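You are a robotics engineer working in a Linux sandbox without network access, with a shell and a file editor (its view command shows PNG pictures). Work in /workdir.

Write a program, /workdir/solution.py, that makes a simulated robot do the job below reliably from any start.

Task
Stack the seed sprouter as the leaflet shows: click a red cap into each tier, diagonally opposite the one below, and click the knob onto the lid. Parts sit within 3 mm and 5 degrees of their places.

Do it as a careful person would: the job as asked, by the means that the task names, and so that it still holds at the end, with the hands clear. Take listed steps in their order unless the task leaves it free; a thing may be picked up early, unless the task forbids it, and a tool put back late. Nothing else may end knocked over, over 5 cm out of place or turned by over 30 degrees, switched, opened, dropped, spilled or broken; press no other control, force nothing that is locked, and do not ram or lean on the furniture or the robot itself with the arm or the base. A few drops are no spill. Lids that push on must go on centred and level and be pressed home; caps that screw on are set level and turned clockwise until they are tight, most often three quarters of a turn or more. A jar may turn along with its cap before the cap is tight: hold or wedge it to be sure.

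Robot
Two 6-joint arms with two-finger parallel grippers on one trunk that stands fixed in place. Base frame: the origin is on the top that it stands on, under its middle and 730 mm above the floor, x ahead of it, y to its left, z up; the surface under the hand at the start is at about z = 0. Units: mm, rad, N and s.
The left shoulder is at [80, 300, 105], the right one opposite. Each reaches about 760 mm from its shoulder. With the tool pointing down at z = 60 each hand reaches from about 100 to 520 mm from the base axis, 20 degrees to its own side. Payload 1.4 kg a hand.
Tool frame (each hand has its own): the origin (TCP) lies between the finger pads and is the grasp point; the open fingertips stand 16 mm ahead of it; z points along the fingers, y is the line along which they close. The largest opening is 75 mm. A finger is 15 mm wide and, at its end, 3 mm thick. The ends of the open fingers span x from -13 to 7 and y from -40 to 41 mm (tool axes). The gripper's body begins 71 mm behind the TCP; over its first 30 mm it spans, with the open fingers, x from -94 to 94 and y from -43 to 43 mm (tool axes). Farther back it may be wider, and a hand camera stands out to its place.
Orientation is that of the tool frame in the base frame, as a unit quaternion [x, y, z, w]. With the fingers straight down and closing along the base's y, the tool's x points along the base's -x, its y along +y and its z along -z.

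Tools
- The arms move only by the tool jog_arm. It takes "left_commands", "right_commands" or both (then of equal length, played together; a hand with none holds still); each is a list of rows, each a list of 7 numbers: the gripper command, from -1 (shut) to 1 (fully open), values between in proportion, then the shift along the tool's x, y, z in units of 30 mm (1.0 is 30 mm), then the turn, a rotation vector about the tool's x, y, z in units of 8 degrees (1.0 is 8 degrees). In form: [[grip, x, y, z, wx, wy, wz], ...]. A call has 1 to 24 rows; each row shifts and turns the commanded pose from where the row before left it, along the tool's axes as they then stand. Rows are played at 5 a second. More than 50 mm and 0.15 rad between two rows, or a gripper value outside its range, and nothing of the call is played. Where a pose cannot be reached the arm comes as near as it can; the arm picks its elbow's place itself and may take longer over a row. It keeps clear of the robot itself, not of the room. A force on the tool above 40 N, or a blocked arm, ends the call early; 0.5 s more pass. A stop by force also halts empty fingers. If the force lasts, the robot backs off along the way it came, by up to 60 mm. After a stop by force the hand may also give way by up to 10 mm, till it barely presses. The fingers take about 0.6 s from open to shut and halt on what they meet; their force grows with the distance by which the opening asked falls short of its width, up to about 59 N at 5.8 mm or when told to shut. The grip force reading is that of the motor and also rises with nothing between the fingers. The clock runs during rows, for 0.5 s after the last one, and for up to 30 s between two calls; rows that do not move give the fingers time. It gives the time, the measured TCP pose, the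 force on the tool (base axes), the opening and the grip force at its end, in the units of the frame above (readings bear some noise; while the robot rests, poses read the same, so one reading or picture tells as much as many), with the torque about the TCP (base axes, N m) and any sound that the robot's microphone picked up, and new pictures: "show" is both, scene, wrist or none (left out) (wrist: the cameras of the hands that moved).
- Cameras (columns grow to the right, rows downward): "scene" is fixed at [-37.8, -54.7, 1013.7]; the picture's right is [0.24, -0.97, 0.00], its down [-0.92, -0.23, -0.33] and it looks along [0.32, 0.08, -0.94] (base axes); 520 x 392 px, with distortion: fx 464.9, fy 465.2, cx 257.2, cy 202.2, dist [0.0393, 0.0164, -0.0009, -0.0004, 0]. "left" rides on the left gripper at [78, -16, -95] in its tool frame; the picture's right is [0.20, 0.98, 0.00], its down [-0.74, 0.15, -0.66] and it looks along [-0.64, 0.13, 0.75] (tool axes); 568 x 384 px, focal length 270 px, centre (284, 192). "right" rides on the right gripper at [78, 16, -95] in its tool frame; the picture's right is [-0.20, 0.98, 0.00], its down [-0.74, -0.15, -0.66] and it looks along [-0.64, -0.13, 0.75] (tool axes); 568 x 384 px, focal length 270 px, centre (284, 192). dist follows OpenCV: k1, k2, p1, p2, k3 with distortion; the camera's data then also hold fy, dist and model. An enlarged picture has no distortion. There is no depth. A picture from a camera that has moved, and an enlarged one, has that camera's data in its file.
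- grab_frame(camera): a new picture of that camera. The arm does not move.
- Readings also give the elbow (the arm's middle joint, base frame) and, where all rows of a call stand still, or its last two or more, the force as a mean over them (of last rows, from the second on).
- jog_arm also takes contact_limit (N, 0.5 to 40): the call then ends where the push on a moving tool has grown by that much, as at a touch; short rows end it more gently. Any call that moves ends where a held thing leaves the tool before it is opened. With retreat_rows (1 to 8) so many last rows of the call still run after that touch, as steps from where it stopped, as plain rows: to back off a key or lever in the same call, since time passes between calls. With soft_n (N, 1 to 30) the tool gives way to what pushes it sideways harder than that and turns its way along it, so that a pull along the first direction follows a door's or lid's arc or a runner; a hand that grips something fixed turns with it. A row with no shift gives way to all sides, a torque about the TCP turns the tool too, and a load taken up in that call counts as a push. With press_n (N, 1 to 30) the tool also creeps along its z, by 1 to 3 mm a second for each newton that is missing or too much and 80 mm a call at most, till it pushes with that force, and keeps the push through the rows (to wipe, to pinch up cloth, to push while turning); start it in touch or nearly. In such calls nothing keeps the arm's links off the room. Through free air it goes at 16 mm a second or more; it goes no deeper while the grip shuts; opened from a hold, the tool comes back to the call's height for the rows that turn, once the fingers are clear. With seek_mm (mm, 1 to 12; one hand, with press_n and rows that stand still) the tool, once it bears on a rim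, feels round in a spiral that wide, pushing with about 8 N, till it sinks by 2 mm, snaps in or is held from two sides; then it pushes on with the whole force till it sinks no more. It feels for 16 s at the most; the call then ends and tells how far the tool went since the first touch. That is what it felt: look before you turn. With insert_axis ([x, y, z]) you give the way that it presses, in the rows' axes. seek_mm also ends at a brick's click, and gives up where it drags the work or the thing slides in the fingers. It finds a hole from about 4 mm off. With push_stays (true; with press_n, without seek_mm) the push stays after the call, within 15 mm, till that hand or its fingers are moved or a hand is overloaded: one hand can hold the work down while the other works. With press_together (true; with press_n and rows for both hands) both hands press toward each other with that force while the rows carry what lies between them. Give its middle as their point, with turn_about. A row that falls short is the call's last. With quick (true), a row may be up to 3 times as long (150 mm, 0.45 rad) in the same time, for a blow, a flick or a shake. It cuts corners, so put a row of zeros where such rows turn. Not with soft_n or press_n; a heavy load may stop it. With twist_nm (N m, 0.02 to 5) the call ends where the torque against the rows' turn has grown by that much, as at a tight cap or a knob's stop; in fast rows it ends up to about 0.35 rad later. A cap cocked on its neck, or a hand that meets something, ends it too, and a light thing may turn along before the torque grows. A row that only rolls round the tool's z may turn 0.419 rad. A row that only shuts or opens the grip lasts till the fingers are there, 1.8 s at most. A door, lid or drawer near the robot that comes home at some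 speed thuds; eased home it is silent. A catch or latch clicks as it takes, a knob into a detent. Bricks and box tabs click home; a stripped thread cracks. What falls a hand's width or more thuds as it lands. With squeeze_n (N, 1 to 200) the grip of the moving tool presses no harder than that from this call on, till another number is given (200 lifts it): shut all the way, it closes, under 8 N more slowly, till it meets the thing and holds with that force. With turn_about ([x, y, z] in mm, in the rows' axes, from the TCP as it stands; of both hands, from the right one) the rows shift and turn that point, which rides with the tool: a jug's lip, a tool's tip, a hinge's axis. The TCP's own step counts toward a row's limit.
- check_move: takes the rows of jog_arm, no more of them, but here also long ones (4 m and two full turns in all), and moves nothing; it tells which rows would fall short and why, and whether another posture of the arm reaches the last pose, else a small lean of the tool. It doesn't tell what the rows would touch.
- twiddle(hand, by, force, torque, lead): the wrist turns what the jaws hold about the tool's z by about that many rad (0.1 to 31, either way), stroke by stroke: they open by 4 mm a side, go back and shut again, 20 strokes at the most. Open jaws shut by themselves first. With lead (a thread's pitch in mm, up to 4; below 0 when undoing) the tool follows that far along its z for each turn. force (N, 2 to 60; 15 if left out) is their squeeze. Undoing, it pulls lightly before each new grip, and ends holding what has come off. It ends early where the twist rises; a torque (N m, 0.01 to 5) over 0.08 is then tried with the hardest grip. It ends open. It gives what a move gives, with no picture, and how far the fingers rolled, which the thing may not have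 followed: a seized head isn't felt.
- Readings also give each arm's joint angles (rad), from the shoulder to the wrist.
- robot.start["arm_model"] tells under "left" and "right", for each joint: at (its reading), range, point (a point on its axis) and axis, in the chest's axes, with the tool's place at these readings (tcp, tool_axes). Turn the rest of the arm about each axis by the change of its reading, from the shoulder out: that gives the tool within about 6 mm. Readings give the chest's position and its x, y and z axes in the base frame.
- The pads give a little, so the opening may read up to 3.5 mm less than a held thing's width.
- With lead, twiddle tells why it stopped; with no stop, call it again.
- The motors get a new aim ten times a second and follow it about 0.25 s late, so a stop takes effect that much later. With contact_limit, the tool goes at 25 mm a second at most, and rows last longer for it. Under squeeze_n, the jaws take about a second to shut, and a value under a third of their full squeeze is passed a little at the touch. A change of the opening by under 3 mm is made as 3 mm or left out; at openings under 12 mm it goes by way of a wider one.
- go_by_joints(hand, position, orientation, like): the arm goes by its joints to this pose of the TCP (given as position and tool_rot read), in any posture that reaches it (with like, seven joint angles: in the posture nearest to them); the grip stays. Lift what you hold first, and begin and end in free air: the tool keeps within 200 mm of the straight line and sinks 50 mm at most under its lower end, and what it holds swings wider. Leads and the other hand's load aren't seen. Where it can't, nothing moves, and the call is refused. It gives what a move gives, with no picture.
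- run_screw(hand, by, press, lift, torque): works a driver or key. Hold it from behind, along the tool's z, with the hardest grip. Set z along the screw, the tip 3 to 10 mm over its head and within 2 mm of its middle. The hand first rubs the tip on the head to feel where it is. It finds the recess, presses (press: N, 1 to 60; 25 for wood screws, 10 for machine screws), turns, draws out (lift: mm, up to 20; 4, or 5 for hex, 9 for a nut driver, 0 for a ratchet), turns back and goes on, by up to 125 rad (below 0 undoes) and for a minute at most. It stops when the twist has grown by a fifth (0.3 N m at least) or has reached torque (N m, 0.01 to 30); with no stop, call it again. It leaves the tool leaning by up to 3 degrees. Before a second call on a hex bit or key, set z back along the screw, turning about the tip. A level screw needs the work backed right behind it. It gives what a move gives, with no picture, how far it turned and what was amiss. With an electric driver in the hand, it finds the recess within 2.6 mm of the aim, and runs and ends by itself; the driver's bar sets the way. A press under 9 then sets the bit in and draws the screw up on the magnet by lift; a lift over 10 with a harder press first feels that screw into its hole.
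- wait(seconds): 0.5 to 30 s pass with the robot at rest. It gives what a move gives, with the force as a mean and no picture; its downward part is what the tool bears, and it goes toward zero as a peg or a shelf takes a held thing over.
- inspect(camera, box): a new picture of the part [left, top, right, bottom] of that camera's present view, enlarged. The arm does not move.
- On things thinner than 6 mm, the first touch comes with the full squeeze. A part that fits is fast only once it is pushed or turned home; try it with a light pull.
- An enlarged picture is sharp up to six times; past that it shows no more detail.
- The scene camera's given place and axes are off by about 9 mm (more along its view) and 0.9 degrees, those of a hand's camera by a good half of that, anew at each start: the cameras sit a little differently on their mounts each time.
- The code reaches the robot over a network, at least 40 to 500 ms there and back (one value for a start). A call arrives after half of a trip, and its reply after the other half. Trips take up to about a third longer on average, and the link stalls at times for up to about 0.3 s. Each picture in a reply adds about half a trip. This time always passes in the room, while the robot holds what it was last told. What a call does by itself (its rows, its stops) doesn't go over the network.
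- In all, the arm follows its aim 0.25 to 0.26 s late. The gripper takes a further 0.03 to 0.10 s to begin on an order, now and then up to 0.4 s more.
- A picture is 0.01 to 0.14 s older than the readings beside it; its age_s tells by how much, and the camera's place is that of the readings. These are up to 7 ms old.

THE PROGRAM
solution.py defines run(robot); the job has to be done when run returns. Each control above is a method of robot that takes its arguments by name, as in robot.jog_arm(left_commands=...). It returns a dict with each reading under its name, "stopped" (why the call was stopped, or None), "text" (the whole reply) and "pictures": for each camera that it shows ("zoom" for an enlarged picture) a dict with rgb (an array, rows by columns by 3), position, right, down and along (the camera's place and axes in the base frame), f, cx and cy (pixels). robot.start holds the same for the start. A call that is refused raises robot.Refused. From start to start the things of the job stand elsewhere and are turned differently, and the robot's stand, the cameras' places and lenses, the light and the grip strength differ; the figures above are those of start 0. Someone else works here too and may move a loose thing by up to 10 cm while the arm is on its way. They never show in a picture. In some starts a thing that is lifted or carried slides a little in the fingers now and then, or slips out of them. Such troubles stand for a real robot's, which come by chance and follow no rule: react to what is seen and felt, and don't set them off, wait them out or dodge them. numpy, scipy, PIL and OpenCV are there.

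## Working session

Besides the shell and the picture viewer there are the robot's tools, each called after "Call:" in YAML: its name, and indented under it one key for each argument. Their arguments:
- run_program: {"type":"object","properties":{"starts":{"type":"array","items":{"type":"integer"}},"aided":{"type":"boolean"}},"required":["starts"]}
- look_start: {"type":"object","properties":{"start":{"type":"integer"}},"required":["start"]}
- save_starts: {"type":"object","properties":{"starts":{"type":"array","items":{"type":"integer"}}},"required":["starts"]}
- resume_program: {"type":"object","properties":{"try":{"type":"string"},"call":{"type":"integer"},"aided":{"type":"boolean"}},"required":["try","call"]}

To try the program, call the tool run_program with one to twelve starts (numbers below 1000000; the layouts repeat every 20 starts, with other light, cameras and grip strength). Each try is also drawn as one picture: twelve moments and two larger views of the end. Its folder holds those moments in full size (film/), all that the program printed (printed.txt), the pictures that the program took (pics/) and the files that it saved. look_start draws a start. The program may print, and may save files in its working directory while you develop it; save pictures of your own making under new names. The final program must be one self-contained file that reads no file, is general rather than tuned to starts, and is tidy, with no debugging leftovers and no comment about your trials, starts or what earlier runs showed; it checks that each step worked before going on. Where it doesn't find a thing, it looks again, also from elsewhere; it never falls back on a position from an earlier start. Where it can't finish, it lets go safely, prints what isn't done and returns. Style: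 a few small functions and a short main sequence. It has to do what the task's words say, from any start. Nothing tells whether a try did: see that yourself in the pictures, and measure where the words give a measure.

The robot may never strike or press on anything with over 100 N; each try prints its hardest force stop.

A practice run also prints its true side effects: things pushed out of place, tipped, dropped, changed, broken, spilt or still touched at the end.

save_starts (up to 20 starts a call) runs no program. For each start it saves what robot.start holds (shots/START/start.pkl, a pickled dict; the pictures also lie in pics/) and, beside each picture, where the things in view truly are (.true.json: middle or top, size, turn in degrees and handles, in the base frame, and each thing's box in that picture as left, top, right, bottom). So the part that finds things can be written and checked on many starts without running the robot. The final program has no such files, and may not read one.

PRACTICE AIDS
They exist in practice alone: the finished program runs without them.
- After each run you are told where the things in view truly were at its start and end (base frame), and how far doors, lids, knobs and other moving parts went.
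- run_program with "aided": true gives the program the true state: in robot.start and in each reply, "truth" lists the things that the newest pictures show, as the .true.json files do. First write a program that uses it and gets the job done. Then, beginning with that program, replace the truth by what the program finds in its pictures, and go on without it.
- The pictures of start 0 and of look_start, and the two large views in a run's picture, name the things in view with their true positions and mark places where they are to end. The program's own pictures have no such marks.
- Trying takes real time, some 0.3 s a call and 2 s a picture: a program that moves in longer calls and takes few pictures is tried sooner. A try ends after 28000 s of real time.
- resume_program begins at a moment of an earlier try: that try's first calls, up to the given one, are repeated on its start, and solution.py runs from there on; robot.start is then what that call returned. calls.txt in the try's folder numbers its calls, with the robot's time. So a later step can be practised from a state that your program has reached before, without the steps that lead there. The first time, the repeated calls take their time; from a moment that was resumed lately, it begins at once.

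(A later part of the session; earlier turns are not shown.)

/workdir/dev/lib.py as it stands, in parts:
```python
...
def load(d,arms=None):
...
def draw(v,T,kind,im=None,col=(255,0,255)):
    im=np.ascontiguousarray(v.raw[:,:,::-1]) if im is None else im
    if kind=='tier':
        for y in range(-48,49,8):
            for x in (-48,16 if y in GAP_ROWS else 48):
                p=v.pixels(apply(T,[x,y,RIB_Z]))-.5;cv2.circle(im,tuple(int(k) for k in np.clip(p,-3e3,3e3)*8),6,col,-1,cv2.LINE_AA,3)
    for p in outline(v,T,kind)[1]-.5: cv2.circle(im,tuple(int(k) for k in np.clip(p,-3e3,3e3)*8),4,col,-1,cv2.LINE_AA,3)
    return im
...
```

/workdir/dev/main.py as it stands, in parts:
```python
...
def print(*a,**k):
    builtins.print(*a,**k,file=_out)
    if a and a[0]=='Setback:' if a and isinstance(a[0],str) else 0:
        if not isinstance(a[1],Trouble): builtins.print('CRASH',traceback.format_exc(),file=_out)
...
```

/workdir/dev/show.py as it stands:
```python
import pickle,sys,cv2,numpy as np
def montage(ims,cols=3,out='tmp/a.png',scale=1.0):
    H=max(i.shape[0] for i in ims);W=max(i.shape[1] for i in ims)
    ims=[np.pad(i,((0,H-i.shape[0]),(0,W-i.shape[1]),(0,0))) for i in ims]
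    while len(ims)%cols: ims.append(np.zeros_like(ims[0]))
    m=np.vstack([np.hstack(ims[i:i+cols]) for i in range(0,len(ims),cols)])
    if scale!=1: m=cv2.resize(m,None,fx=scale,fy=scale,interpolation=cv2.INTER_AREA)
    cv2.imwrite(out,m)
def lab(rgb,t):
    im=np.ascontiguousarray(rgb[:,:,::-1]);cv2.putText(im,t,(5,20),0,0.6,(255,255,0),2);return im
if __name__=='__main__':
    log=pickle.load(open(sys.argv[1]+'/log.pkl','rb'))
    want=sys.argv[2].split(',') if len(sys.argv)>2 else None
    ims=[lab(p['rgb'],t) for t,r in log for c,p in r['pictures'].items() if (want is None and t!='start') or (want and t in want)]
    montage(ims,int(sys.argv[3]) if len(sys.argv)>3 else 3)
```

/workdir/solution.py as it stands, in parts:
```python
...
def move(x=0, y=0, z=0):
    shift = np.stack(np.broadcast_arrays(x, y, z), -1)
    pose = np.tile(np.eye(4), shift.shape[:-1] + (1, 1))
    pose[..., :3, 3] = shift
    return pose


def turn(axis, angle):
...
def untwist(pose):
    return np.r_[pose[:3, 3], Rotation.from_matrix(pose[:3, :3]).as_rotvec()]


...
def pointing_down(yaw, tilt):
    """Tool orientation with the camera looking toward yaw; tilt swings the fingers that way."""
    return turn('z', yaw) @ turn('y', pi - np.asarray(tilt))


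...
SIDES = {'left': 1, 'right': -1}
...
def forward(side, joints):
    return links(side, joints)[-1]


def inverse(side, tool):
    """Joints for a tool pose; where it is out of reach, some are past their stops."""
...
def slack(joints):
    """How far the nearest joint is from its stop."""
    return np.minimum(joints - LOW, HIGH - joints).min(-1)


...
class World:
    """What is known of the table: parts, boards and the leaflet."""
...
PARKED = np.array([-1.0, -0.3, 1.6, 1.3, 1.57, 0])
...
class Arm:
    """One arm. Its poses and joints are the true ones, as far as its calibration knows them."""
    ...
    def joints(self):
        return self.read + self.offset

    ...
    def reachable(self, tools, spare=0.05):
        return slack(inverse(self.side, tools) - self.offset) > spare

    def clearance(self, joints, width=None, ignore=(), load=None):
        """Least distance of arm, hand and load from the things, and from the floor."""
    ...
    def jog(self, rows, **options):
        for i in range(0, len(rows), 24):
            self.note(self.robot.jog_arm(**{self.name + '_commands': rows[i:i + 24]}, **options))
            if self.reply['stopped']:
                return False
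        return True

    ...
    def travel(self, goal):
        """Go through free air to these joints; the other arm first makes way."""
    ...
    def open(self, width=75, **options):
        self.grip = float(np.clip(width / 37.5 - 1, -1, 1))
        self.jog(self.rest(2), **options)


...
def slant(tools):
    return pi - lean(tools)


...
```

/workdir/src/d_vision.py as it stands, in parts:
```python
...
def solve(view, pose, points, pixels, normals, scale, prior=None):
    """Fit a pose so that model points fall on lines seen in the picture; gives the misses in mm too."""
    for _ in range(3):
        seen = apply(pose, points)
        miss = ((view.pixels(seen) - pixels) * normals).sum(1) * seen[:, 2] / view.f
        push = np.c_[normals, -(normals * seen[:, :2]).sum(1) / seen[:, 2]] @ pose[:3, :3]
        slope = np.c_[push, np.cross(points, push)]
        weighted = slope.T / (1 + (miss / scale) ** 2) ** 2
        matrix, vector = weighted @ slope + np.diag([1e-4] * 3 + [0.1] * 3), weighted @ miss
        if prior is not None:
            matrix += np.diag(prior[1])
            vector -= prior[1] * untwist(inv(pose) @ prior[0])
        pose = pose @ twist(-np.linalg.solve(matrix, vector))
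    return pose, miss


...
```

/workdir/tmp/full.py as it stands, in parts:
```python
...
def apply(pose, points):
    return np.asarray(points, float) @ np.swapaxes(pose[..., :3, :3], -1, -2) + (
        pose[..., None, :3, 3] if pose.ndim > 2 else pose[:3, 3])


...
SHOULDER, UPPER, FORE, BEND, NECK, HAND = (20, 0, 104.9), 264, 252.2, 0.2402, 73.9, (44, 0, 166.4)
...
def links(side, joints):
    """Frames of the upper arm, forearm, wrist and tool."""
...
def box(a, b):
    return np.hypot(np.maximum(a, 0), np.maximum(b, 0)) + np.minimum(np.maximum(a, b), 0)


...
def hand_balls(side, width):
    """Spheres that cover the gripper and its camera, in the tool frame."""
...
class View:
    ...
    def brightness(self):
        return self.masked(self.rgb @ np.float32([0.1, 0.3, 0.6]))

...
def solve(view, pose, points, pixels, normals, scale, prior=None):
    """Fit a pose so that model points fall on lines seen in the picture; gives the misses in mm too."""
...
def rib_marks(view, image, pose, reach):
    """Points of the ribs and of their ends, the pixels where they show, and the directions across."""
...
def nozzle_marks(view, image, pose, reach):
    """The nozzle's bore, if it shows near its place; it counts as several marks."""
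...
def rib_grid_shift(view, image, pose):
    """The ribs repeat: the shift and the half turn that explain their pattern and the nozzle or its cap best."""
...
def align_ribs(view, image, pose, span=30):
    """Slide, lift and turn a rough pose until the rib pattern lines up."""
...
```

Call:
run_program:
  starts: [81]
  aided: true

```text
start 81: the program ran to its end; ended at 1 s after 5 calls; force stops 0; side effects: none; picture: runs/034_start81/film.png
truly, at the start (base frame, mm): sprouter base middle [304.0, -58.0, 25.0], turned 171.0 degrees; sprouting tier middle [246.0, 120.0, 32.0], turned 144.0 degrees; sprouting tier middle [493.0, 212.0, 32.0], turned -57.0 degrees; sprouting tier middle [267.0, -352.0, 32.0], turned -94.0 degrees; sprouter lid middle [421.0, -362.0, 22.0], turned -94.0 degrees; siphon cap middle [218.0, 313.0, 19.0], turned -12.0 degrees; siphon cap middle [418.0, 351.0, 9.0], turned 141.0 degrees; siphon cap middle [254.0, -515.0, 19.0], turned 121.0 degrees; sprouter knob middle [438.0, -469.0, 24.0], turned 128.0 degrees; sprouter tray board middle [345.0, 200.0, 5.0], turned -90.0 degrees; sprouter lid board middle [341.0, -405.0, 5.0], turned -94.0 degrees; leaflet middle [610.0, -100.0, 133.0], turned -90.0 degrees
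truly, at the end (base frame, mm): sprouter base middle [304.0, -58.0, 25.0], turned 171.0 degrees; sprouting tier middle [246.0, 120.0, 32.0], turned 144.0 degrees; sprouting tier middle [493.0, 212.0, 32.0], turned -57.0 degrees; sprouting tier middle [267.0, -352.0, 32.0], turned -94.0 degrees; sprouter lid middle [421.0, -362.0, 22.0], turned -94.0 degrees; siphon cap middle [218.0, 313.0, 19.0], turned -12.0 degrees; siphon cap middle [418.0, 351.0, 9.0], turned 141.0 degrees; siphon cap middle [254.0, -515.0, 19.0], turned 121.0 degrees; sprouter knob middle [438.0, -469.0, 24.0], turned 128.0 degrees; sprouter tray board middle [345.0, 200.0, 5.0], turned -90.0 degrees; sprouter lid board middle [341.0, -405.0, 5.0], turned -94.0 degrees; leaflet middle [610.0, -100.0, 133.0], turned -90.0 degrees
```

```bash
cd /workdir; cut -c1-900 $(ls -d runs/* | tail -1)/out.txt
```

```text
stuck {'stopped': None, 'text': 'every row is in reach', 'every row is in reach': '', 'truth': [{'name': 'sprouter base', 'centre': [304.0, -58.0, 25.0], 'size': [124.0, 124.0, 50.0], 'yaw': 171.0, 'tilt': 0, 'foot_top_z': [0.0, 50.0]}, {'name': 'sprouting tier', 'centre': [246.0, 120.0, 32.0], 'size': [124.0, 124.0, 44.0], 'yaw': 144.0, 'tilt': 0, 'foot_top_z': [10.0, 54.0]}, {'name': 'sprouting tier', 'centre': [493.0, 212.0, 32.0], 'size': [124.0, 124.0, 44.0], 'yaw': -57.0, 'tilt': 0, 'foot_top_z': [10.0, 54.0]}, {'name': 'sprouting tier', 'centre': [267.0, -352.0, 32.0], 'size': [124.0, 124.0, 44.0], 'yaw': -94.0, 'tilt': 0, 'foot_top_z': [10.0, 54.0]}, {'name': 'sprouter lid', 'centre': [421.0, -362.0, 22.0], 'size': [124.0, 124.0, 23.0], 'yaw': -94.0, 'tilt': 0, 'foot_top_z': [10.0, 33.0]}, {'name': 'siphon cap', 'centre': [218.0, 313.0, 19.0], 'size': [18.0, 18.0, 22.0], 'yaw':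 -
lower {'stopped': None, 'text': "left hand would fall short: row 8 (row 8: the arm would meet the robot's body; short by 6.0 mm and 0.017 rad; no clear posture reaches the last pose from here; it does with the tool turned by [0.227, 0.122, 0.0] rad about the base axes)", 'left hand would fall short': "row 8 (row 8: the arm would meet the robot's body; short by 6.0 mm and 0.017 rad; no clear posture reaches the last pose from here; it does with the tool turned by [0.227, 0.122, 0.0] rad about the base axes)", 'truth': [{'name': 'sprouter base', 'centre': [304.0, -58.0, 25.0], 'size': [124.0, 124.0, 50.0], 'yaw': 171.0, 'tilt': 0, 'foot_top_z': [0.0, 50.0]}, {'name': 'sprouting tier', 'centre': [246.0, 120.0, 32.0], 'size': [124.0, 124.0, 44.0], 'yaw': 144.0, 'tilt': 0, 'foot_top_z': [10.0, 54.0]}, {'name': 'sprouting tier', 'centre': [493.0, 212.0, 32.0], 'size': [124.0, 124.0, 44.0], 'ya
higher {'stopped': None, 'text': 'every row is in reach', 'every row is in reach': '', 'truth': [{'name': 'sprouter base', 'centre': [304.0, -58.0, 25.0], 'size': [124.0, 124.0, 50.0], 'yaw': 171.0, 'tilt': 0, 'foot_top_z': [0.0, 50.0]}, {'name': 'sprouting tier', 'centre': [246.0, 120.0, 32.0], 'size': [124.0, 124.0, 44.0], 'yaw': 144.0, 'tilt': 0, 'foot_top_z': [10.0, 54.0]}, {'name': 'sprouting tier', 'centre': [493.0, 212.0, 32.0], 'size': [124.0, 124.0, 44.0], 'yaw': -57.0, 'tilt': 0, 'foot_top_z': [10.0, 54.0]}, {'name': 'sprouting tier', 'centre': [267.0, -352.0, 32.0], 'size': [124.0, 124.0, 44.0], 'yaw': -94.0, 'tilt': 0, 'foot_top_z': [10.0, 54.0]}, {'name': 'sprouter lid', 'centre': [421.0, -362.0, 22.0], 'size': [124.0, 124.0, 23.0], 'yaw': -94.0, 'tilt': 0, 'foot_top_z': [10.0, 33.0]}, {'name': 'siphon cap', 'centre': [218.0, 313.0, 19.0], 'size': [18.0, 18.0, 22.0], 'yaw':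 
out {'stopped': None, 'text': 'every row is in reach', 'every row is in reach': '', 'truth': [{'name': 'sprouter base', 'centre': [304.0, -58.0, 25.0], 'size': [124.0, 124.0, 50.0], 'yaw': 171.0, 'tilt': 0, 'foot_top_z': [0.0, 50.0]}, {'name': 'sprouting tier', 'centre': [246.0, 120.0, 32.0], 'size': [124.0, 124.0, 44.0], 'yaw': 144.0, 'tilt': 0, 'foot_top_z': [10.0, 54.0]}, {'name': 'sprouting tier', 'centre': [493.0, 212.0, 32.0], 'size': [124.0, 124.0, 44.0], 'yaw': -57.0, 'tilt': 0, 'foot_top_z': [10.0, 54.0]}, {'name': 'sprouting tier', 'centre': [267.0, -352.0, 32.0], 'size': [124.0, 124.0, 44.0], 'yaw': -94.0, 'tilt': 0, 'foot_top_z': [10.0, 54.0]}, {'name': 'sprouter lid', 'centre': [421.0, -362.0, 22.0], 'size': [124.0, 124.0, 23.0], 'yaw': -94.0, 'tilt': 0, 'foot_top_z': [10.0, 33.0]}, {'name': 'siphon cap', 'centre': [218.0, 313.0, 19.0], 'size': [18.0, 18.0, 22.0], 'yaw': -12
right {'stopped': None, 'text': 'every row is in reach', 'every row is in reach': '', 'truth': [{'name': 'sprouter base', 'centre': [304.0, -58.0, 25.0], 'size': [124.0, 124.0, 50.0], 'yaw': 171.0, 'tilt': 0, 'foot_top_z': [0.0, 50.0]}, {'name': 'sprouting tier', 'centre': [246.0, 120.0, 32.0], 'size': [124.0, 124.0, 44.0], 'yaw': 144.0, 'tilt': 0, 'foot_top_z': [10.0, 54.0]}, {'name': 'sprouting tier', 'centre': [493.0, 212.0, 32.0], 'size': [124.0, 124.0, 44.0], 'yaw': -57.0, 'tilt': 0, 'foot_top_z': [10.0, 54.0]}, {'name': 'sprouting tier', 'centre': [267.0, -352.0, 32.0], 'size': [124.0, 124.0, 44.0], 'yaw': -94.0, 'tilt': 0, 'foot_top_z': [10.0, 54.0]}, {'name': 'sprouter lid', 'centre': [421.0, -362.0, 22.0], 'size': [124.0, 124.0, 23.0], 'yaw': -94.0, 'tilt': 0, 'foot_top_z': [10.0, 33.0]}, {'name': 'siphon cap', 'centre': [218.0, 313.0, 19.0], 'size': [18.0, 18.0, 22.0], 'yaw':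 -
```

```bash
cd /workdir; cat > dev/e14.py <<'E'
import pickle
def run(robot):
    world=World();world.arms=[Arm(robot,n,world) for n in SIDES];a,b=world.arms
    b.travel(PARKED) if 0 else b.jog(b.rows([np.r_[b.joints[0],-0.2,1.6,1.3,1.57,0],PARKED]))
    a.jog(a.rows([np.r_[0.3,-0.1,1.7,1.2,1.57,0]]));a.open(42)
    world.table=0;world.leaflet=(900,-10,10)
    rng=np.random.default_rng(0);N=60000
    tools=move(rng.uniform(60,360,N),rng.uniform(-300,580,N),rng.choice([22,25,30,45,70,110,180],N))@pointing_down(rng.uniform(0,6.3,N),rng.uniform(-.9,.9,N))@turn('x',rng.normal(0,.12,N))
    tools=tools[a.reachable(tools,0.05)&(slant(tools)<radians(52))]
    J=inverse(1,tools);th,fl=a.clearance(J,42);J=J[(th>0)&(th<65)&(fl>0)][:1500];out=[]
    for g in J:
        T=forward(1,g);hi=inverse(1,move(z=90)@T)
        if slack(hi)<0.02: hi=g
        tools=forward(1,np.r_[np.linspace(a.read,hi,12),np.linspace(hi,g,4)[1:]])
        rows=[[a.grip,*(untwist(d)/np.repeat([30,radians(8)],3)).tolist()] for d in inv(tools[:-1])@tools[1:]]
        try: out.append((g,robot.check_move(left_commands=rows)['text']))
        except robot.Refused as e: out.append((g,'REFUSED '+str(e)))
    pickle.dump(out,open('self.pkl','wb'));print(len(out))
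E
cat src/*.py dev/e14.py > solution.py
```

```text
(no output)
```

Call:
run_program:
  starts: [81]

```text
start 81: the program ran to its end; ended at 307 s after 1503 calls; force stops 0; side effects: none; picture: runs/035_start81/film.png
truly, at the start (base frame, mm): sprouter base middle [304.0, -58.0, 25.0], turned 171.0 degrees; sprouting tier middle [246.0, 120.0, 32.0], turned 144.0 degrees; sprouting tier middle [493.0, 212.0, 32.0], turned -57.0 degrees; sprouting tier middle [267.0, -352.0, 32.0], turned -94.0 degrees; sprouter lid middle [421.0, -362.0, 22.0], turned -94.0 degrees; siphon cap middle [218.0, 313.0, 19.0], turned -12.0 degrees; siphon cap middle [418.0, 351.0, 9.0], turned 141.0 degrees; siphon cap middle [254.0, -515.0, 19.0], turned 121.0 degrees; sprouter knob middle [438.0, -469.0, 24.0], turned 128.0 degrees; sprouter tray board middle [345.0, 200.0, 5.0], turned -90.0 degrees; sprouter lid board middle [341.0, -405.0, 5.0], turned -94.0 degrees; leaflet middle [610.0, -100.0, 133.0], turned -90.0 degrees
truly, at the end (base frame, mm): sprouter base middle [304.0, -58.0, 25.0], turned 171.0 degrees; sprouting tier middle [246.0, 120.0, 32.0], turned 144.0 degrees; sprouting tier middle [493.0, 212.0, 32.0], turned -57.0 degrees; sprouting tier middle [267.0, -352.0, 32.0], turned -94.0 degrees; sprouter lid middle [421.0, -362.0, 22.0], turned -94.0 degrees; siphon cap middle [218.0, 313.0, 19.0], turned -12.0 degrees; siphon cap middle [418.0, 351.0, 9.0], turned 141.0 degrees; siphon cap middle [254.0, -515.0, 19.0], turned 121.0 degrees; sprouter knob middle [438.0, -469.0, 24.0], turned 128.0 degrees; sprouter tray board middle [345.0, 200.0, 5.0], turned -90.0 degrees; sprouter lid board middle [341.0, -405.0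, 5.0], turned -94.0 degrees; leaflet middle [610.0, -100.0, 133.0], turned -90.0 degrees
1500
```

```bash
cd /workdir; cp $(ls -d runs/* | tail -1)/self.pkl tmp/; cat > tmp/s1.py <<'E'
import pickle,re,collections
o=pickle.load(open('/workdir/tmp/self.pkl','rb'))
c=collections.Counter(re.sub(r'[-\d.]+','#',t.split(';')[0])[:150] for g,t in o)
for k,v in c.most_common(20): print(v,k)
print([t for g,t in o if 'rows' in t][:3])
E
python3 tmp/s1.py
```

```text
1445 every row is in reach
34 left hand would fall short: row # (row #: the arm would meet the robot's body
8 left hand would fall short: row #, #, #, # (row #: the arm would meet the robot's body
3 left hand would fall short: row #, # (row #: the arm would meet the robot's body
3 left hand would fall short: row #, #, # (row #: the arm would meet the robot's body
3 left hand would fall short: row #, #, #, #, #, # (row #: the arm would meet the robot's body
2 left hand would fall short: row #, #, #, #, # (row #: the arm would meet the robot's body
2 left hand would fall short: row #, #, #, #, #, #, # (row #: the arm would meet the robot's body
[]
```

```bash
cd /workdir; cat > tmp/s1.py <<'E'
exec(open('/workdir/dev/lib.py').read())
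import re
o=pickle.load(open('/workdir/tmp/self.pkl','rb'))
J=np.array([g for g,t in o]);bad=np.array([bool(re.search(r'row [\d, ]*14 \(',t)) for g,t in o]);anyb=np.array(['short' in t for g,t in o])
print(bad.sum(),anyb.sum())
B=hand_balls(1,42);up,fo,wr,T=links(1,J);P=apply(T,B[:,:3]);R=B[:,3]
P=np.concatenate([P,apply(wr,[[0,0,0],[45,0,NECK],[-45,0,NECK]])],1);R=np.r_[R,[42]*3]
x,y,z=np.moveaxis(P,-1,0);pole,col=np.hypot(x,y),np.hypot(x-60,y-300)
plate=box(np.abs(x-60)-36,np.abs(np.abs(y)-300)-100)
u,v,w=np.moveaxis(apply(inv(up),P[:,:-3]),-1,0)
D=dict(pole=np.minimum(pole-38,box(pole-55,z-70))-R,col=box(col-42,z-130)-R,plate=box(plate,z-20)-R,own=box(np.hypot(u,v),np.abs(w-UPPER/2)-UPPER/2)-50-R[:-3],other=np.hypot(x-50,y+285)-95-R)
for i in np.nonzero(anyb)[0]:
    print('L' if bad[i] else '-',re.search(r'short by ([\d.]+)',o[i][1]).group(1).rjust(5),' '.join('%s %3.0f(%d)'%(k,d[i].min(),d[i].argmin()) for k,d in D.items() if d[i].min()<70),'cam',P[i,len(B)-1].round(),'tcp',T[i,:3,3].round())
print(len(B))
for k,d in D.items(): print(k,'ok:',np.sort(d[~anyb].min(1))[:12].round(),'cam ok',np.sort(d[~anyb][:,len(B)-1])[:12].round())
E
python3 tmp/s1.py
```

```text
52 55
L   7.0 col  49(5) plate   8(1) own  31(53) cam [116. 408. 183.] tcp [109. 408.  45.]
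L  11.0 col   7(55) plate  22(53) own   1(52) cam [ 68. 376.  59.] tcp [196. 333.  30.]
L   7.0 col  11(55) plate  29(53) own  18(53) cam [ 30. 217.  66.] tcp [123. 123.  25.]
L  10.0 col  32(55) plate  25(36) own  30(44) cam [242. 225. 146.] tcp [192. 189.  22.]
L  22.0 col  50(5) plate  12(1) own  27(53) cam [117. 398. 176.] tcp [ 75. 414.  45.]
L   5.0 col  60(5) plate  35(1) own  35(35) cam [126. 417. 199.] tcp [ 77. 428.  70.]
L   4.0 pole  44(56) col  38(55) plate  28(18) own  26(48) cam [165. 184. 126.] tcp [ 73. 146.  30.]
L  18.0 col  56(43) plate   5(29) own  36(49) cam [ 99. 462. 157.] tcp [ 85. 438.  22.]
L   8.0 pole  10(56) plate  46(28) own  67(48) cam [119. 125. 164.] tcp [ 88. 113.  30.]
L   5.0 pole  62(56) col  19(55) plate  27(19) own  20(49) cam [-33. 223.  54.] tcp [ 82. 150.  30.]
L  17.0 col  36(48) plate   2(10) own   8(48) cam [  8. 425. 115.] tcp [110. 414.  22.]
L  17.0 pole  63(56) col  33(53) plate   1(10) own  17(53) cam [144. 263. 134.] tcp [120. 186.  22.]
L  17.0 pole  40(56) col  27(55) plate  18(28) own  24(44) cam [184. 147. 152.] tcp [129. 142.  25.]
L  15.0 pole  62(56) col   9(55) plate  22(28) own  15(44) cam [177. 128. 153.] tcp [113. 124.  30.]
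L   7.0 col  53(43) plate   5(11) own  28(49) cam [163. 387. 147.] tcp [102. 428.  30.]
L   9.0 col  20(55) plate  21(19) own  20(49) cam [165. 336.  68.] tcp [ 86. 439.  22.]
L   4.0 pole  43(56) col  43(38) plate  39(2) own  20(38) cam [174. 140. 164.] tcp [ 74. 161.  70.]
L  21.0 pole  36(28) col  22(53) plate  40(53) own   4(53) cam [ 20. 230.  77.] tcp [ 75. 116.  22.]
L  29.0 col  39(55) plate   2(53) own  49(53) cam [113. 206.  29.] tcp [185.  88.  22.]
L  19.0 pole  21(36) col  31(53) plate  14(53) own  21(53) cam [ 71. 211.  51.] tcp [83. 75. 30.]
L  11.0 pole  36(56) col  45(55) plate  28(20) own  18(44) cam [138. 102. 153.] tcp [ 83. 135.  30.]
L  26.0 col  32(55) plate   8(36) own  32(46) cam [229. 248. 157.] tcp [208. 226.  22.]
L   6.0 col  25(55) plate   2(37) own  11(47) cam [227. 380. 152.] tcp [185. 356.  22.]
L  19.0 col  45(53) plate  10(53) own  35(53) cam [100. 204.  47.] tcp [151.  78.  25.]
L  29.0 pole  57(28) col  15(55) plate   3(53) own  24(53) cam [102. 228.  39.] tcp [121.  92.  30.]
L  26.0 col   6(55) plate  10(37) own   1(47) cam [211. 370. 182.] tcp [195. 361.  45.]
L   6.0 col  30(55) plate  25(29) own  27(45) cam [195. 495. 157.] tcp [148. 464.  30.]
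L   9.0 col  53(35) plate  11(1) own  29(43) cam [101. 446. 181.] tcp [ 94. 422.  45.]
L  20.0 col  19(55) plate  15(37) own  25(45) cam [155. 513. 151.] tcp [121. 475.  22.]
L   6.0 pole  24(47) plate  29(20) own  58(42) cam [ 87. 144. 162.] tcp [ 67. 142.  25.]
L  14.0 col  46(3) plate   1(1) own  23(43) cam [169. 434. 148.] tcp [100. 409.  30.]
L   7.0 col  34(55) plate  27(53) own  25(53) cam [ 48. 199.  64.] tcp [134.  93.  45.]
L  30.0 col  16(55) plate   4(53) own  18(53) cam [ 93. 369.  41.] tcp [138. 499.  25.]
L   4.0 col  22(55) plate   8(11) own   9(49) cam [ 81. 154. 160.] tcp [122. 178.  30.]
L  17.0 pole  44(40) col  21(55) plate   4(53) own  45(52) cam [ 17. 195.  40.] tcp [105.  89.  25.]
L   6.0 pole  57(56) col  22(55) plate  32(36) own   1(44) cam [170. 176. 208.] tcp [168. 172.  70.]
L  11.0 col  47(53) plate  19(53) own  32(53) cam [ 39. 404.  55.] tcp [ 80. 531.  22.]
L  17.0 pole   8(45) plate  39(10) own  63(53) cam [ 94. 157. 160.] tcp [ 73. 133.  25.]
L  26.0 col   6(55) plate  10(21) own  10(49) cam [167. 427. 160.] tcp [120. 437.  30.]
L   7.0 col  27(55) plate   1(10) own   9(48) cam [ -1. 371. 126.] tcp [ 75. 427.  25.]
-   6.0 pole  61(56) col  45(43) plate  36(5) own  20(43) cam [-10. 122. 131.] tcp [100. 181.  70.]
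-   5.0 col  34(5) plate   2(5) own  20(43) cam [ 36. 197. 153.] tcp [ 99. 207.  30.]
L  19.0 pole  16(47) plate  38(38) own  69(53) cam [ 60. 137. 178.] tcp [ 83. 106.  45.]
L  24.0 col  17(55) plate   8(53) own  19(53) cam [ 47. 379.  45.] tcp [125. 491.  22.]
L   7.0 col  33(55) plate  23(21) own  17(47) cam [176. 446. 178.] tcp [141. 433.  45.]
L  14.0 col  11(53) plate  37(53) own   0(53) cam [130. 296.  61.] tcp [262. 270.  30.]
L  11.0 col  23(55) plate   3(8) own   2(48) cam [196. 299.  59.] tcp [124. 187.  22.]
L   5.0 col  21(53) plate  39(53) own   2(53) cam [ 54. 220.  76.] tcp [154. 136.  30.]
L   7.0 col  21(53) plate  26(53) own   9(53) cam [107. 365.  62.] tcp [101. 499.  30.]
L   5.0 pole  61(49) col  64(38) own  37(36) cam [ 65. 129. 248.] tcp [ 74. 136. 110.]
L  11.0 pole  69(47) col  42(42) plate  12(6) own  18(48) cam [ 81. 201. 179.] tcp [ 67. 169.  45.]
-  19.0 col  39(43) plate  10(1) own  12(49) cam [ 67. 146. 179.] tcp [ 88. 175.  45.]
L   6.0 col   7(5) plate   4(5) own   2(43) cam [157. 296. 154.] tcp [127. 335.  25.]
L  19.0 pole  68(56) col  14(55) plate  12(20) own  10(44) cam [205. 198. 147.] tcp [147. 171.  25.]
L   9.0 col  27(5) plate  36(0) own   6(35) cam [ 66. 435. 203.] tcp [ 68. 396.  70.]
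54
pole ok: [0. 0. 1. 1. 1. 1. 1. 1. 1. 1. 1. 1.] cam ok [1. 1. 1. 3. 4. 4. 4. 5. 7. 7. 8. 9.]
col ok: [ 0.  1.  2.  6.  7.  8.  8. 10. 11. 11. 11. 13.] cam ok [18. 19. 25. 25. 26. 26. 27. 27. 27. 28. 28. 28.]
plate ok: [ 4.  4.  5.  9. 11. 12. 13. 14. 14. 14. 15. 15.] cam ok [16. 16. 20. 21. 22. 24. 26. 28. 29. 29. 30. 31.]
own ok: [0. 1. 1. 1. 1. 1. 1. 2. 2. 2. 2. 3.] cam ok [1. 1. 1. 2. 2. 3. 3. 3. 4. 4. 4. 5.]
other ok: [0. 1. 1. 2. 2. 2. 2. 2. 4. 4. 4. 5.] cam ok [ 2.  4.  4.  6.  9.  9. 11. 12. 12. 12. 14. 16.]
```

```bash
cd /workdir; cat >> tmp/s1.py <<'E'
print('-----')
m={k:d.min(1) for k,d in D.items()}
for name,v in (('plate',m['plate']),('plate,col',np.minimum(m['plate'],m['col'])),('body',np.min([m['plate'],m['col'],m['pole']],0)),('body2',np.min([m['plate'],m['col'],m['pole']+20],0))):
    e=[0,5,10,15,20,25,30,35,40,50,70,999];print(name,*['%d:%d/%d'%(a,anyb[(v>=a)&(v<b)].sum(),((v>=a)&(v<b)).sum()) for a,b in zip(e,e[1:])])
E
python3 tmp/s1.py | sed -n '/-----/,$p'; sed -n '/===== tier 3/,/state s3/p' runs/033_start87/out.txt | grep -v 'not to be\|examine tier False' | cut -c1-170 | awk 'NR<16 || /examine|PLAN/' | head -40
```

```text
-----
plate 0:12/14 5:8/10 10:7/17 15:3/14 20:5/32 25:8/32 30:1/40 35:8/47 40:2/106 50:0/281 70:1/907
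plate,col 0:12/17 5:10/17 10:9/27 15:4/20 20:7/42 25:6/71 30:0/64 35:5/77 40:1/164 50:1/332 70:0/669
body 0:12/40 5:11/44 10:10/62 15:5/50 20:8/82 25:5/109 30:0/99 35:3/109 40:0/206 50:1/376 70:0/323
body2 0:12/17 5:10/17 10:9/27 15:4/20 20:7/65 25:7/97 30:1/95 35:4/103 40:0/236 50:1/414 70:0/409
===== tier 3
PLAN tier right 0.95 last  w 27 from [  95.2 -584.5   32.3] to [ 244.9 -159.4   79.2] tilts 3 10
PLAN tier left 0.99 lean 0  w 27 from [346.1 101.6  31. ] to [350. 110.  10.] tilts -0 0
  [300 #73] confirm tier share 0.92 [-0.1 -2.2 -0.4  0.6 -0.3  0.6] w 25.9
  [304 #74] confirm tier share 0.00 None w 25.9
Setback: the tier is not where it was
  [308 #75] look tier share 0.00 None w 0.0
  [310 #76] look tier share 0.00 None w 0.0
  [365 #100] look tier share 0.00 None w 0.0
  [367 #101] look tier share 0.00 None w 0.0
  [422 #125] look tier share 0.00 None w 0.0
  [424 #126] look tier share 0.00 None w 0.0
  [478 #150] look tier share 0.00 None w 0.0
  [480 #151] look tier share 0.00 None w 0.0
  [535 #175] look tier share 0.00 None w 0.0
  [765 #276] examine tier True [  26.5 -553.6   24.7] lean 1 yaw 5 ([40.0, -549.0, 22.0], 4.0, 0, [0.0, 44.0])
PLAN tier right 0.87 last  w 27 from [  26.5 -553.6   24.7] to [ 244.9 -161.6   78.8] tilts 11 10
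PLAN tier left 0.98 lean 0  w 27 from [346.1 101.6  31. ] to [305. 110.  10.] tilts -0 0
PLAN tier right 0.90 last  w 27 from [  42.5 -552.2   24.4] to [ 243.8 -160.    78.9] tilts 11 10
PLAN tier left 0.98 lean 0  w 27 from [346.1 101.6  31. ] to [350. 110.  10.] tilts -0 0
```

```bash
cd /workdir; grep -n -B12 -m1 'tier is not where' runs/033_start87/out.txt | cut -c1-170; grep -n 'examine tier' runs/033_start87/out.txt | tail -4 | cut -c1-170; grep -n -B3 -A3 'tier is not where' runs/033_start83/out.txt | cut -c1-170; grep -n -B3 -A3 'cap is not where' runs/033_start86/out.txt | cut -c1-170; cat dev/v_fit.py
```

```text
37-  [251 #70] confirm cap share 1.00 [ 0.8 -0.7 -0.6  0.9  0.4  0.2] w 42.1
38-  [263 #71] check_hold cap share 1.00 [ 0.3 -0.9  0.6  0.3  0.1  0.1] w 16.9
39-  [264 #72] confirm tier share 0.58 [ 0.4 -0.4  0.1  0.7  0.4 -0. ] w 16.9
40-  [277] lower cap rest 12.5 [-0.5  0.2] ([233.0, -124.0, 72.0], -3.0, 0, [61.0, 83.0])
41-  [281] rub True [ 0.1 -3.9 -4.1] ([232.0, -126.0, 67.0], -3.0, 1, [56.0, 78.0]) ([246.0, -163.0, 65.0], 66.0, 0, [43.0, 87.0])
42-    snap at 23 F [ 0.4  0.6 20. ] moved [-0.6 -2.6 -3. ] slack 0.19
43-state s2.pkl at call 296
44-===== tier 3
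45-PLAN tier right 0.95 last  w 27 from [  95.2 -584.5   32.3] to [ 244.9 -159.4   79.2] tilts 3 10
46-PLAN tier left 0.99 lean 0  w 27 from [346.1 101.6  31. ] to [350. 110.  10.] tilts -0 0
47-  [300 #73] confirm tier share 0.92 [-0.1 -2.2 -0.4  0.6 -0.3  0.6] w 25.9
48-  [304 #74] confirm tier share 0.00 None w 25.9
49:Setback: the tier is not where it was
72:  [594 #201] examine tier False [  95.2 -584.5   32.3] lean 7 yaw 10 ([40.0, -549.0, 22.0], 4.0, 0, [0.0, 44.0])
76:  [651 #226] examine tier False [  95.2 -584.5   32.3] lean 7 yaw 10 ([40.0, -549.0, 22.0], 4.0, 0, [0.0, 44.0])
80:  [707 #251] examine tier False [  95.2 -584.5   32.3] lean 7 yaw 10 ([40.0, -549.0, 22.0], 4.0, 0, [0.0, 44.0])
84:  [765 #276] examine tier True [  26.5 -553.6   24.7] lean 1 yaw 5 ([40.0, -549.0, 22.0], 4.0, 0, [0.0, 44.0])
64-  [349 #82] check_hold tier share 0.82 [ 0.4 -0.1 -0.4  0.2 -0.1 -0.3] w 2.8
65-  [358] lower tier rest 1.2 [-0.   0.2] ([321.0, -240.0, 65.0], 35.0, 0, [43.0, 87.0])
66-  [364 #83] confirm tier share 0.00 None w 14.7
67:Setback: the tier is not where it was
68-  [368 #84] look tier share 0.92 [-0.4  1.  -1.  -0.1 -0.1  0.3] w 0.0
69-  [368 #84] examine tier True [ 328.9 -234.9  100.2] lean 0 yaw -143 ([320.0, -240.0, 102.0], -144.0, 0, [80.0, 124.0])
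70-PLAN tier right 0.93 last  w 27 from [ 328.9 -234.9  100.2] to [ 329.3 -236.1   78. ] tilts 10 10
--
73-  [382 #86] check_hold tier share 0.84 [-0.3 -0.6 -0.5  0.1 -0.2 -0.5] w 2.8
74-  [394] lower tier rest 1.3 [-0.   0.1] ([321.0, -240.0, 65.0], 36.0, 0, [43.0, 87.0])
75-  [400 #87] confirm tier share 0.00 None w 14.7
76:Setback: the tier is not where it was
77-  [404 #88] look tier share 0.93 [-0.9  1.3 -1.3 -0.4 -0.1  0.1] w 0.0
78-  [404 #88] examine tier True [ 328.4 -234.8   99.8] lean 0 yaw -143 ([320.0, -240.0, 102.0], -144.0, 0, [80.0, 124.0])
79-PLAN tier right 0.86 last  w 27 from [ 328.4 -234.8   99.8] to [ 329.3 -236.1   78. ] tilts 10 10
59-PLAN cap left 0.55 lean 90 rough w 50.4 from [164.2 238.   10.5] to [275. 170.  19.] tilts 0 0
60-PLAN cap left 0.63 lean 5  w 42 from [344.1 246.6  19.3] to [275.  125.   10.8] tilts 48 -39
61-  [368 #81] confirm cap share 0.94 0.95 0.00 0.00 0.00 0.93 None w 42.5
62:Setback: the cap is not where it was
63-  [374 #83] examine cap True [344.5 243.3  19.8] lean 87 yaw 2 ([353.0, 233.0, 19.0], -88.0, 90, [8.0, 30.0])
64-PLAN cap left 0.55 lean 90 rough w 50.4 from [164.2 238.   10.5] to [275. 170.  19.] tilts 0 0
65-PLAN cap left 0.46 lean 90  w 42 from [344.5 243.3  19.8] to [305. 245.  19.] tilts 21 18
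exec(open('/workdir/dev/lib.py').read())
ims=[]
for spec in sys.argv[1].split():
    r,idx=spec.split(':');L,arms,V=load(glob.glob('runs/'+r.replace('_','_start'))[0])
    for i in map(int,idx.split(',')):
        v=V[i];kind,P=v.e['fit'];hold='hold' in v.tag
        G=inv(v.arm.mount)@v.e['held'][1] if hold else P
        Q,s=fit(v,Part(kind,G),G,3 if hold else 8 if kind not in ROUND else 4)
        ims.append(draw(v,Q,kind,lab(v.raw,f'{r} {i} {v.tag} {s:.2f}'),(255,0,255)))
montage(ims,int(sys.argv[2]),scale=float(sys.argv[3]))
```

```bash
cd /workdir; python3 dev/v_fit.py "033_83:83,87 033_86:81 033_83:84" 2 1.0; grep -n 'examine cap' runs/033_start86/out.txt | head -8 | cut -c1-150;grep -n -A12 'tier is not where' runs/033_start83/out.txt | tail -8| cut -c1-170
```

```text
12:  [154 #56] examine cap True [164.2 238.   10.5] lean 90 yaw 134 ([174.0, 234.0, 9.0], -48.0, 90, [0.0, 18.0])
13:  [160 #59] examine cap True [344.1 246.6  19.3] lean 92 yaw 2 ([353.0, 235.0, 19.0], -93.0, 90, [10.0, 28.0])
14:  [166 #61] examine cap True [ 292.1 -509.6   21.2] lean 91 yaw 165 ([280.0, -514.0, 19.0], 161.0, 90, [10.0, 28.0])
33:  [246 #70] examine cap True [ 281.6 -479.9   20.1] lean 89 yaw -140 ([271.0, -486.0, 19.0], -51.0, 90, [8.0, 30.0])
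39:  [281 #73] examine cap True [ 276.7 -476.6   21.3] lean 1 yaw 2 ([264.0, -480.0, 21.0], 165.0, 0, [10.0, 32.0])
63:  [374 #83] examine cap True [344.5 243.3  19.8] lean 87 yaw 2 ([353.0, 233.0, 19.0], -88.0, 90, [8.0, 30.0])
68:  [406 #86] examine cap True [303.2 253.6  19.7] lean 90 yaw 80 ([314.0, 245.0, 19.0], -12.0, 90, [9.0, 29.0])
73:  [442 #89] examine cap True [276.3 125.8  20.6] lean 1 yaw -22 ([283.0, 117.0, 21.0], 67.0, 0, [10.0, 32.0])
81-  [407 #89] confirm tier share 0.97 [ 0.4 -0.4  0.3 -0.2 -0.1 -0.1] w 26.9
82-  [418 #90] check_hold tier share 0.87 [-0.4 -0.2 -0.5 -0.5 -0.1 -0.4] w 2.8
83-  [427] lower tier rest 0.9 [-0.4  0.1] ([320.0, -240.0, 65.0], 35.0, 0, [43.0, 87.0])
84-  [433 #91] confirm tier share 0.93 [-0.4  0.3 -0.5 -0.4 -0.4  0.2] w 14.7
85-state s3.pkl at call 433
86-===== cap 4
87-PLAN cap left 0.52 lean 90 rough w 50.4 from [366.5 -27.8   8.4] to [365. -55.   9.] tilts 10 10
88-PLAN cap right 0.26 lean 5  w 28 from [ 188.1 -563.8    9.6] to [ 245.  -520.    10.8] tilts 47 -43
```

View /workdir/tmp/a.png

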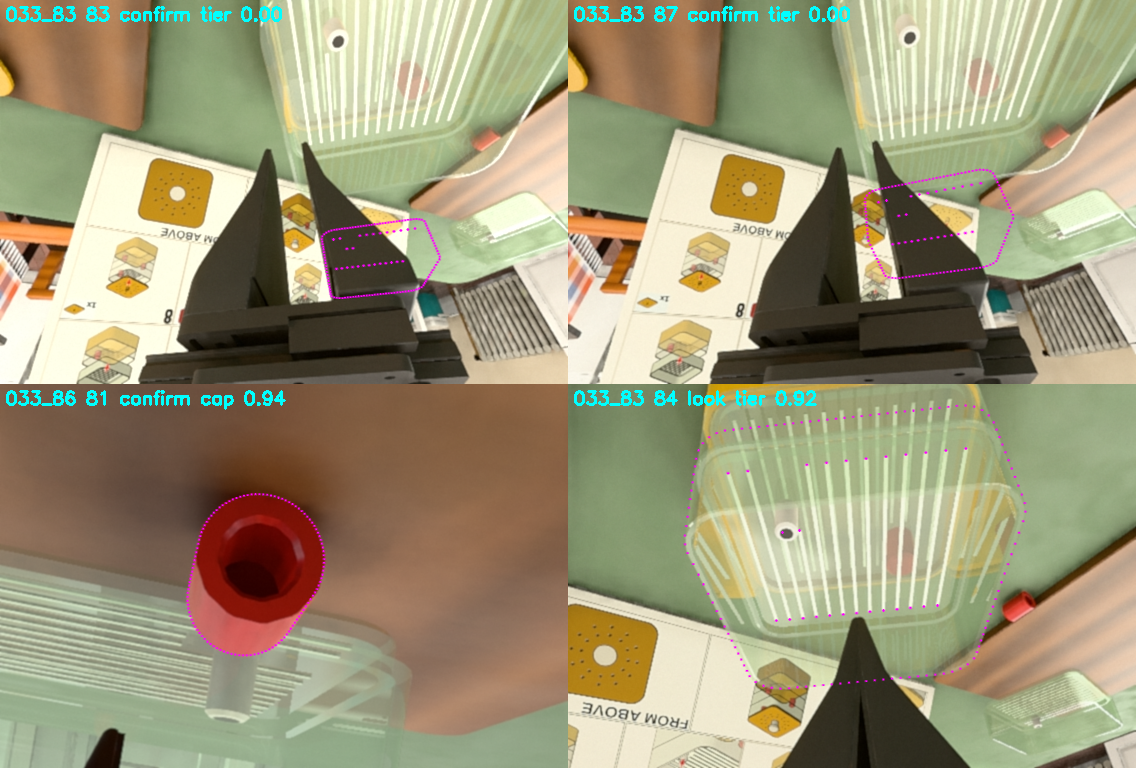

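```bash
cd /workdir; cat > tmp/t83.py <<'E'
exec(open('/workdir/dev/lib.py').read())
L,arms,V=load('runs/033_start83');ims=[]
for i in (83,87):
    v=V[i];G=v.e['guesses'][0];image=v.brightness();ims.append(draw(v,G,'tier',lab(v.raw,'guess')))
    pose=align_ribs(v,image,G,10);print('align',untwist(inv(G)@pose)*np.repeat([1,57],3))
    for start in (pose,G):
      pose=start
      for stage, (reach, scale) in enumerate(((3, 1.5), (2.5, 1), (2, 0.5), (3, 1), (2, 0.5), (1.2, 0.3), (1, 0.2))):
        marks = rib_marks(v, image, pose, reach)
        if len(marks[0])<30: break
        if stage > 2: marks = [np.r_[m, n] for m, n in zip(marks, nozzle_marks(v, image, pose, 3))]
        pose, miss = solve(v, pose, *marks, scale)
        print(stage,len(miss),(marks[0][:,0]%8==0).sum(),untwist(inv(G)@pose)*np.repeat([1,57],3),np.median(np.abs(miss)).round(2))
        if stage == 2: pose = pose @ rib_grid_shift(v, image, pose)
montage(ims,2,scale=1)
E
python3 tmp/t83.py
```

```text
align [-5.  1.  0. -0. -0. -0.]
0 120 1 [-5.67  0.33 -1.39 -0.26 -0.74  0.15] 0.06
1 127 0 [-273.58   -0.4    -4.91   -0.32   -0.51    0.12] 0.07
0 138 14 [ 0.54  0.25 -1.6  -0.49  0.04 -0.1 ] 0.07
1 136 13 [ 0.83  0.3  -1.45 -0.3  -0.1  -0.07] 0.06
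2 136 13 [ 0.55  0.25 -1.56 -0.38 -0.32 -0.  ] 0.05
3 148 13 [ 0.87  0.31 -1.39 -0.21 -0.12 -0.08] 0.05
4 148 13 [ 0.77  0.26 -1.51 -0.25 -0.09 -0.1 ] 0.05
5 149 14 [ 0.71  0.23 -1.58 -0.27 -0.07 -0.11] 0.04
6 149 14 [ 0.69  0.22 -1.6  -0.27 -0.06 -0.12] 0.04
align [-9.  -1.  -3.5  0.   0.   0. ]
0 120 0 [-180.74    0.03   -1.56   -0.42   -0.34   -0.02] 0.05
0 136 14 [ 0.31  0.02 -1.57 -0.5   0.03 -0.14] 0.05
1 135 13 [ 0.49  0.04 -1.48 -0.38 -0.02 -0.13] 0.05
2 135 13 [ 0.48  0.05 -1.45 -0.36 -0.06 -0.11] 0.04
3 148 14 [ 0.53  0.05 -1.42 -0.28 -0.02 -0.15] 0.04
4 147 13 [ 0.55  0.06 -1.38 -0.26 -0.05 -0.14] 0.04
5 148 14 [ 0.58  0.08 -1.32 -0.22 -0.06 -0.15] 0.04
6 148 14 [ 0.61  0.09 -1.28 -0.19 -0.07 -0.15] 0.04
```

View /workdir/tmp/a.png

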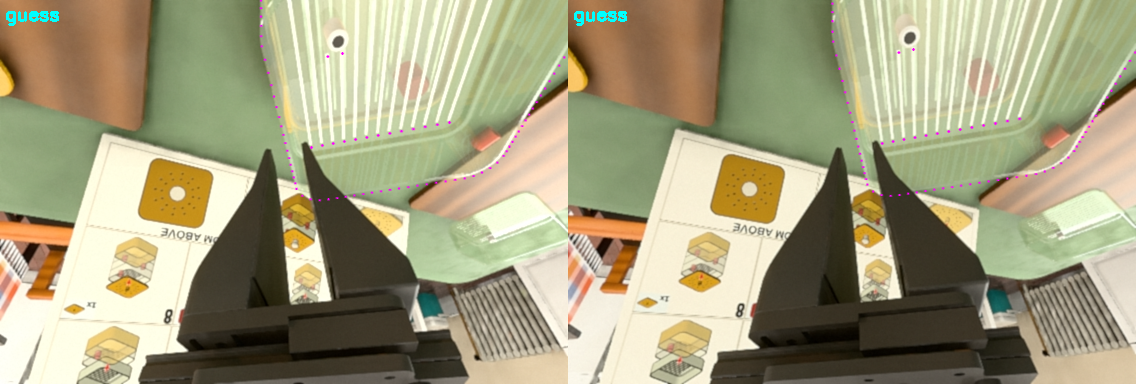

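```bash
cd /workdir; cat dev/t_tier.py | head -30; python3 dev/t_tier.py 033 > tmp/old.txt; sed -i 's/np.diag(\[1e-4\] \* 3 + \[0.1\] \* 3)/np.diag([0.03] * 3 + [0.1] * 3)/' src/d_vision.py; grep -n "0.03\] \* 3" src/d_vision.py; python3 dev/t_tier.py 033 > tmp/new.txt; tail -25 tmp/old.txt | cut -c1-170; echo; tail -25 tmp/new.txt | cut -c1-170
```

```text
import sys
if len(sys.argv)>2 and sys.argv[2]=='old':
    exec(open('/workdir/dev/lib.py').read().replace('/workdir/src/','/workdir/tmp/src_bak2/').replace('full.py','full_old.py'))
else: exec(open('/workdir/dev/lib.py').read())
import time
tot=bad=0;t0=time.time()
for d in sorted(glob.glob('runs/'+sys.argv[1]+'*')):
  if not os.path.exists(d+'/log.pkl'): continue
  L,arms,V=load(d);rng=np.random.default_rng(0)
  for i,v in enumerate(V):
    if 'fit' in v.e and v.e['fit'][0]=='tier':
        P=v.e['fit'][1];R=[];hold='hold' in v.tag
        if hold: P=inv(v.arm.mount)@v.e['held'][1]
        for k in range(6):
            a=(1.2 if k<3 else 5) if hold else 7
            G=P@move(*rng.uniform(-a,a,2),rng.uniform(-a,a)*.5)@turn('z',rng.normal(0,.015))
            Q,s=fit(v,Part('tier',P),G,(3 if k<3 else 6) if hold else 8);R.append(np.r_[untwist(inv(P)@Q)[[0,1,2,5]]*[1,1,1,57],s])
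        R=np.array(R);best=R[R[:,4].argmax()];off=(norm((R-best)[:,:4],axis=1)>1.5);tot+=6;bad+=off.sum()
        if off.any() or norm(best[:4])>(3 if hold else 1.5) or best[4]<.55: print(d[5:],i,v.tag,'best',best,'| off:',*['%d:%.2f(%.0f,%.0f,%.0f,%.0f)'%(k,R[k,4],*(R[k]-best)[:4]) for k in np.nonzero(off)[0]])
print(bad,'of',tot,'%.2f s each'%((time.time()-t0)/tot))
110:        matrix, vector = weighted @ slope + np.diag([0.03] * 3 + [0.1] * 3), weighted @ miss
033_start87 76 look tier best [-14.03   0.87   1.19   0.11   1.02] | off:
033_start87 100 look tier best [-27.09  -0.34  -0.48   0.11   0.9 ] | off: 3:0.00(7,0,0,0)
033_start87 101 look tier best [-18.38  -0.03   0.25   0.05   0.99] | off:
033_start87 125 look tier best [-21.12   0.15   0.5   -0.03   0.88] | off:
033_start87 126 look tier best [-22.89  -0.01   0.07  -0.02   0.91] | off:
033_start87 150 look tier best [-18.81   8.15   0.32  -0.05   1.03] | off:
033_start87 151 look tier best [-19.11   8.     0.06   0.     0.71] | off:
033_start87 175 look tier best [-27.69   8.12   0.42  -0.     0.78] | off:
033_start87 176 look tier best [-19.51  -0.03   0.12   0.     0.87] | off:
033_start87 200 look tier best [-17.52   0.53   0.73  -0.04   1.02] | off:
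033_start87 201 look tier best [-21.52   0.     0.04   0.01   0.81] | off:
033_start87 225 look tier best [-19.63   0.03   0.09   0.     0.99] | off:
033_start87 226 look tier best [-16.98  -0.08   0.31   0.06   0.73] | off:
033_start87 250 look tier best [-16.56   0.08   0.28  -0.     0.98] | off:
033_start87 251 look tier best [-21.42   7.66  -1.15   0.11   0.72] | off:
033_start87 275 look tier best [-13.02   0.27   0.41  -0.09   0.89] | off:
033_start87 276 look tier best [16.37  0.    0.06 -0.02  0.91] | off:
033_start87 291 check_hold tier best [2.74 0.36 1.81 0.04 0.82] | off:
033_start89 65 look tier best [-19.04 -11.52  -3.41 170.2    0.  ] | off: 1:0.00(12,-2,-1,-179) 2:0.00(8,-1,-0,-179) 3:0.00(8,-1,-0,-179) 4:0.00(10,-2,-1,-179) 5:0.00(12,
033_start89 66 look tier best [-3.44  6.45  3.43 -6.2   0.97] | off:
033_start89 71 check_hold tier best [-0.44  0.15 -6.27 -0.45  0.94] | off: 0:0.31(-7,25,34,3) 1:0.69(0,16,0,179) 2:0.00(-10,28,40,5)
033_start89 85 check_hold tier best [ 0.27 -0.07 -3.12 -0.15  0.97] | off: 1:0.00(-1,1,3,0)
033_start89 95 confirm tier best [-0.    0.    0.    0.    0.53] | off:
033_start89 98 check_hold tier best [ 0.43 -0.14  4.66 -0.79  0.93] | off:
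25 of 1254 0.10 s each

033_start87 76 look tier best [-14.03   0.87   1.19   0.11   1.02] | off:
033_start87 100 look tier best [-27.09  -0.34  -0.48   0.11   0.9 ] | off:
033_start87 101 look tier best [-18.38  -0.03   0.24   0.05   0.99] | off:
033_start87 125 look tier best [-21.12   0.15   0.5   -0.03   0.88] | off:
033_start87 126 look tier best [-22.89  -0.01   0.07  -0.02   0.91] | off:
033_start87 150 look tier best [-18.81   8.15   0.32  -0.05   1.03] | off:
033_start87 151 look tier best [-19.11   8.     0.06   0.     0.71] | off:
033_start87 175 look tier best [-27.69   8.12   0.42  -0.     0.78] | off: 1:0.61(9,-0,-0,0)
033_start87 176 look tier best [-19.51  -0.03   0.11   0.01   0.87] | off:
033_start87 200 look tier best [-17.52   0.53   0.73  -0.04   1.02] | off:
033_start87 201 look tier best [-21.52   0.     0.04   0.01   0.81] | off:
033_start87 225 look tier best [-19.63   0.03   0.09   0.     0.99] | off:
033_start87 226 look tier best [-16.98  -0.08   0.31   0.06   0.73] | off:
033_start87 250 look tier best [-16.56   0.08   0.28  -0.     0.98] | off:
033_start87 251 look tier best [-21.42   7.66  -1.15   0.11   0.72] | off:
033_start87 275 look tier best [-13.02   0.27   0.41  -0.09   0.89] | off:
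033_start87 276 look tier best [16.37  0.    0.06 -0.02  0.91] | off:
033_start87 291 check_hold tier best [2.74 0.36 1.81 0.04 0.82] | off:
033_start89 65 look tier best [-19.03 -11.53  -3.41 170.2    0.  ] | off: 1:0.00(12,-2,-1,-179) 2:0.00(8,-1,-0,-179) 3:0.00(8,-1,-0,-179) 4:0.00(19,-3,-1,-179) 5:0.00(12,
033_start89 66 look tier best [-3.44  6.45  3.43 -6.2   0.97] | off:
033_start89 71 check_hold tier best [-0.44  0.15 -6.27 -0.45  0.94] | off: 0:0.00(0,14,26,4) 1:0.69(0,16,0,179) 2:0.00(-8,19,34,4)
033_start89 85 check_hold tier best [ 0.27 -0.07 -3.12 -0.15  0.97] | off: 1:0.00(-1,1,3,0)
033_start89 95 confirm tier best [-0.    0.    0.    0.    0.53] | off:
033_start89 98 check_hold tier best [ 0.43 -0.15  4.65 -0.79  0.93] | off:
22 of 1254 0.09 s each
```

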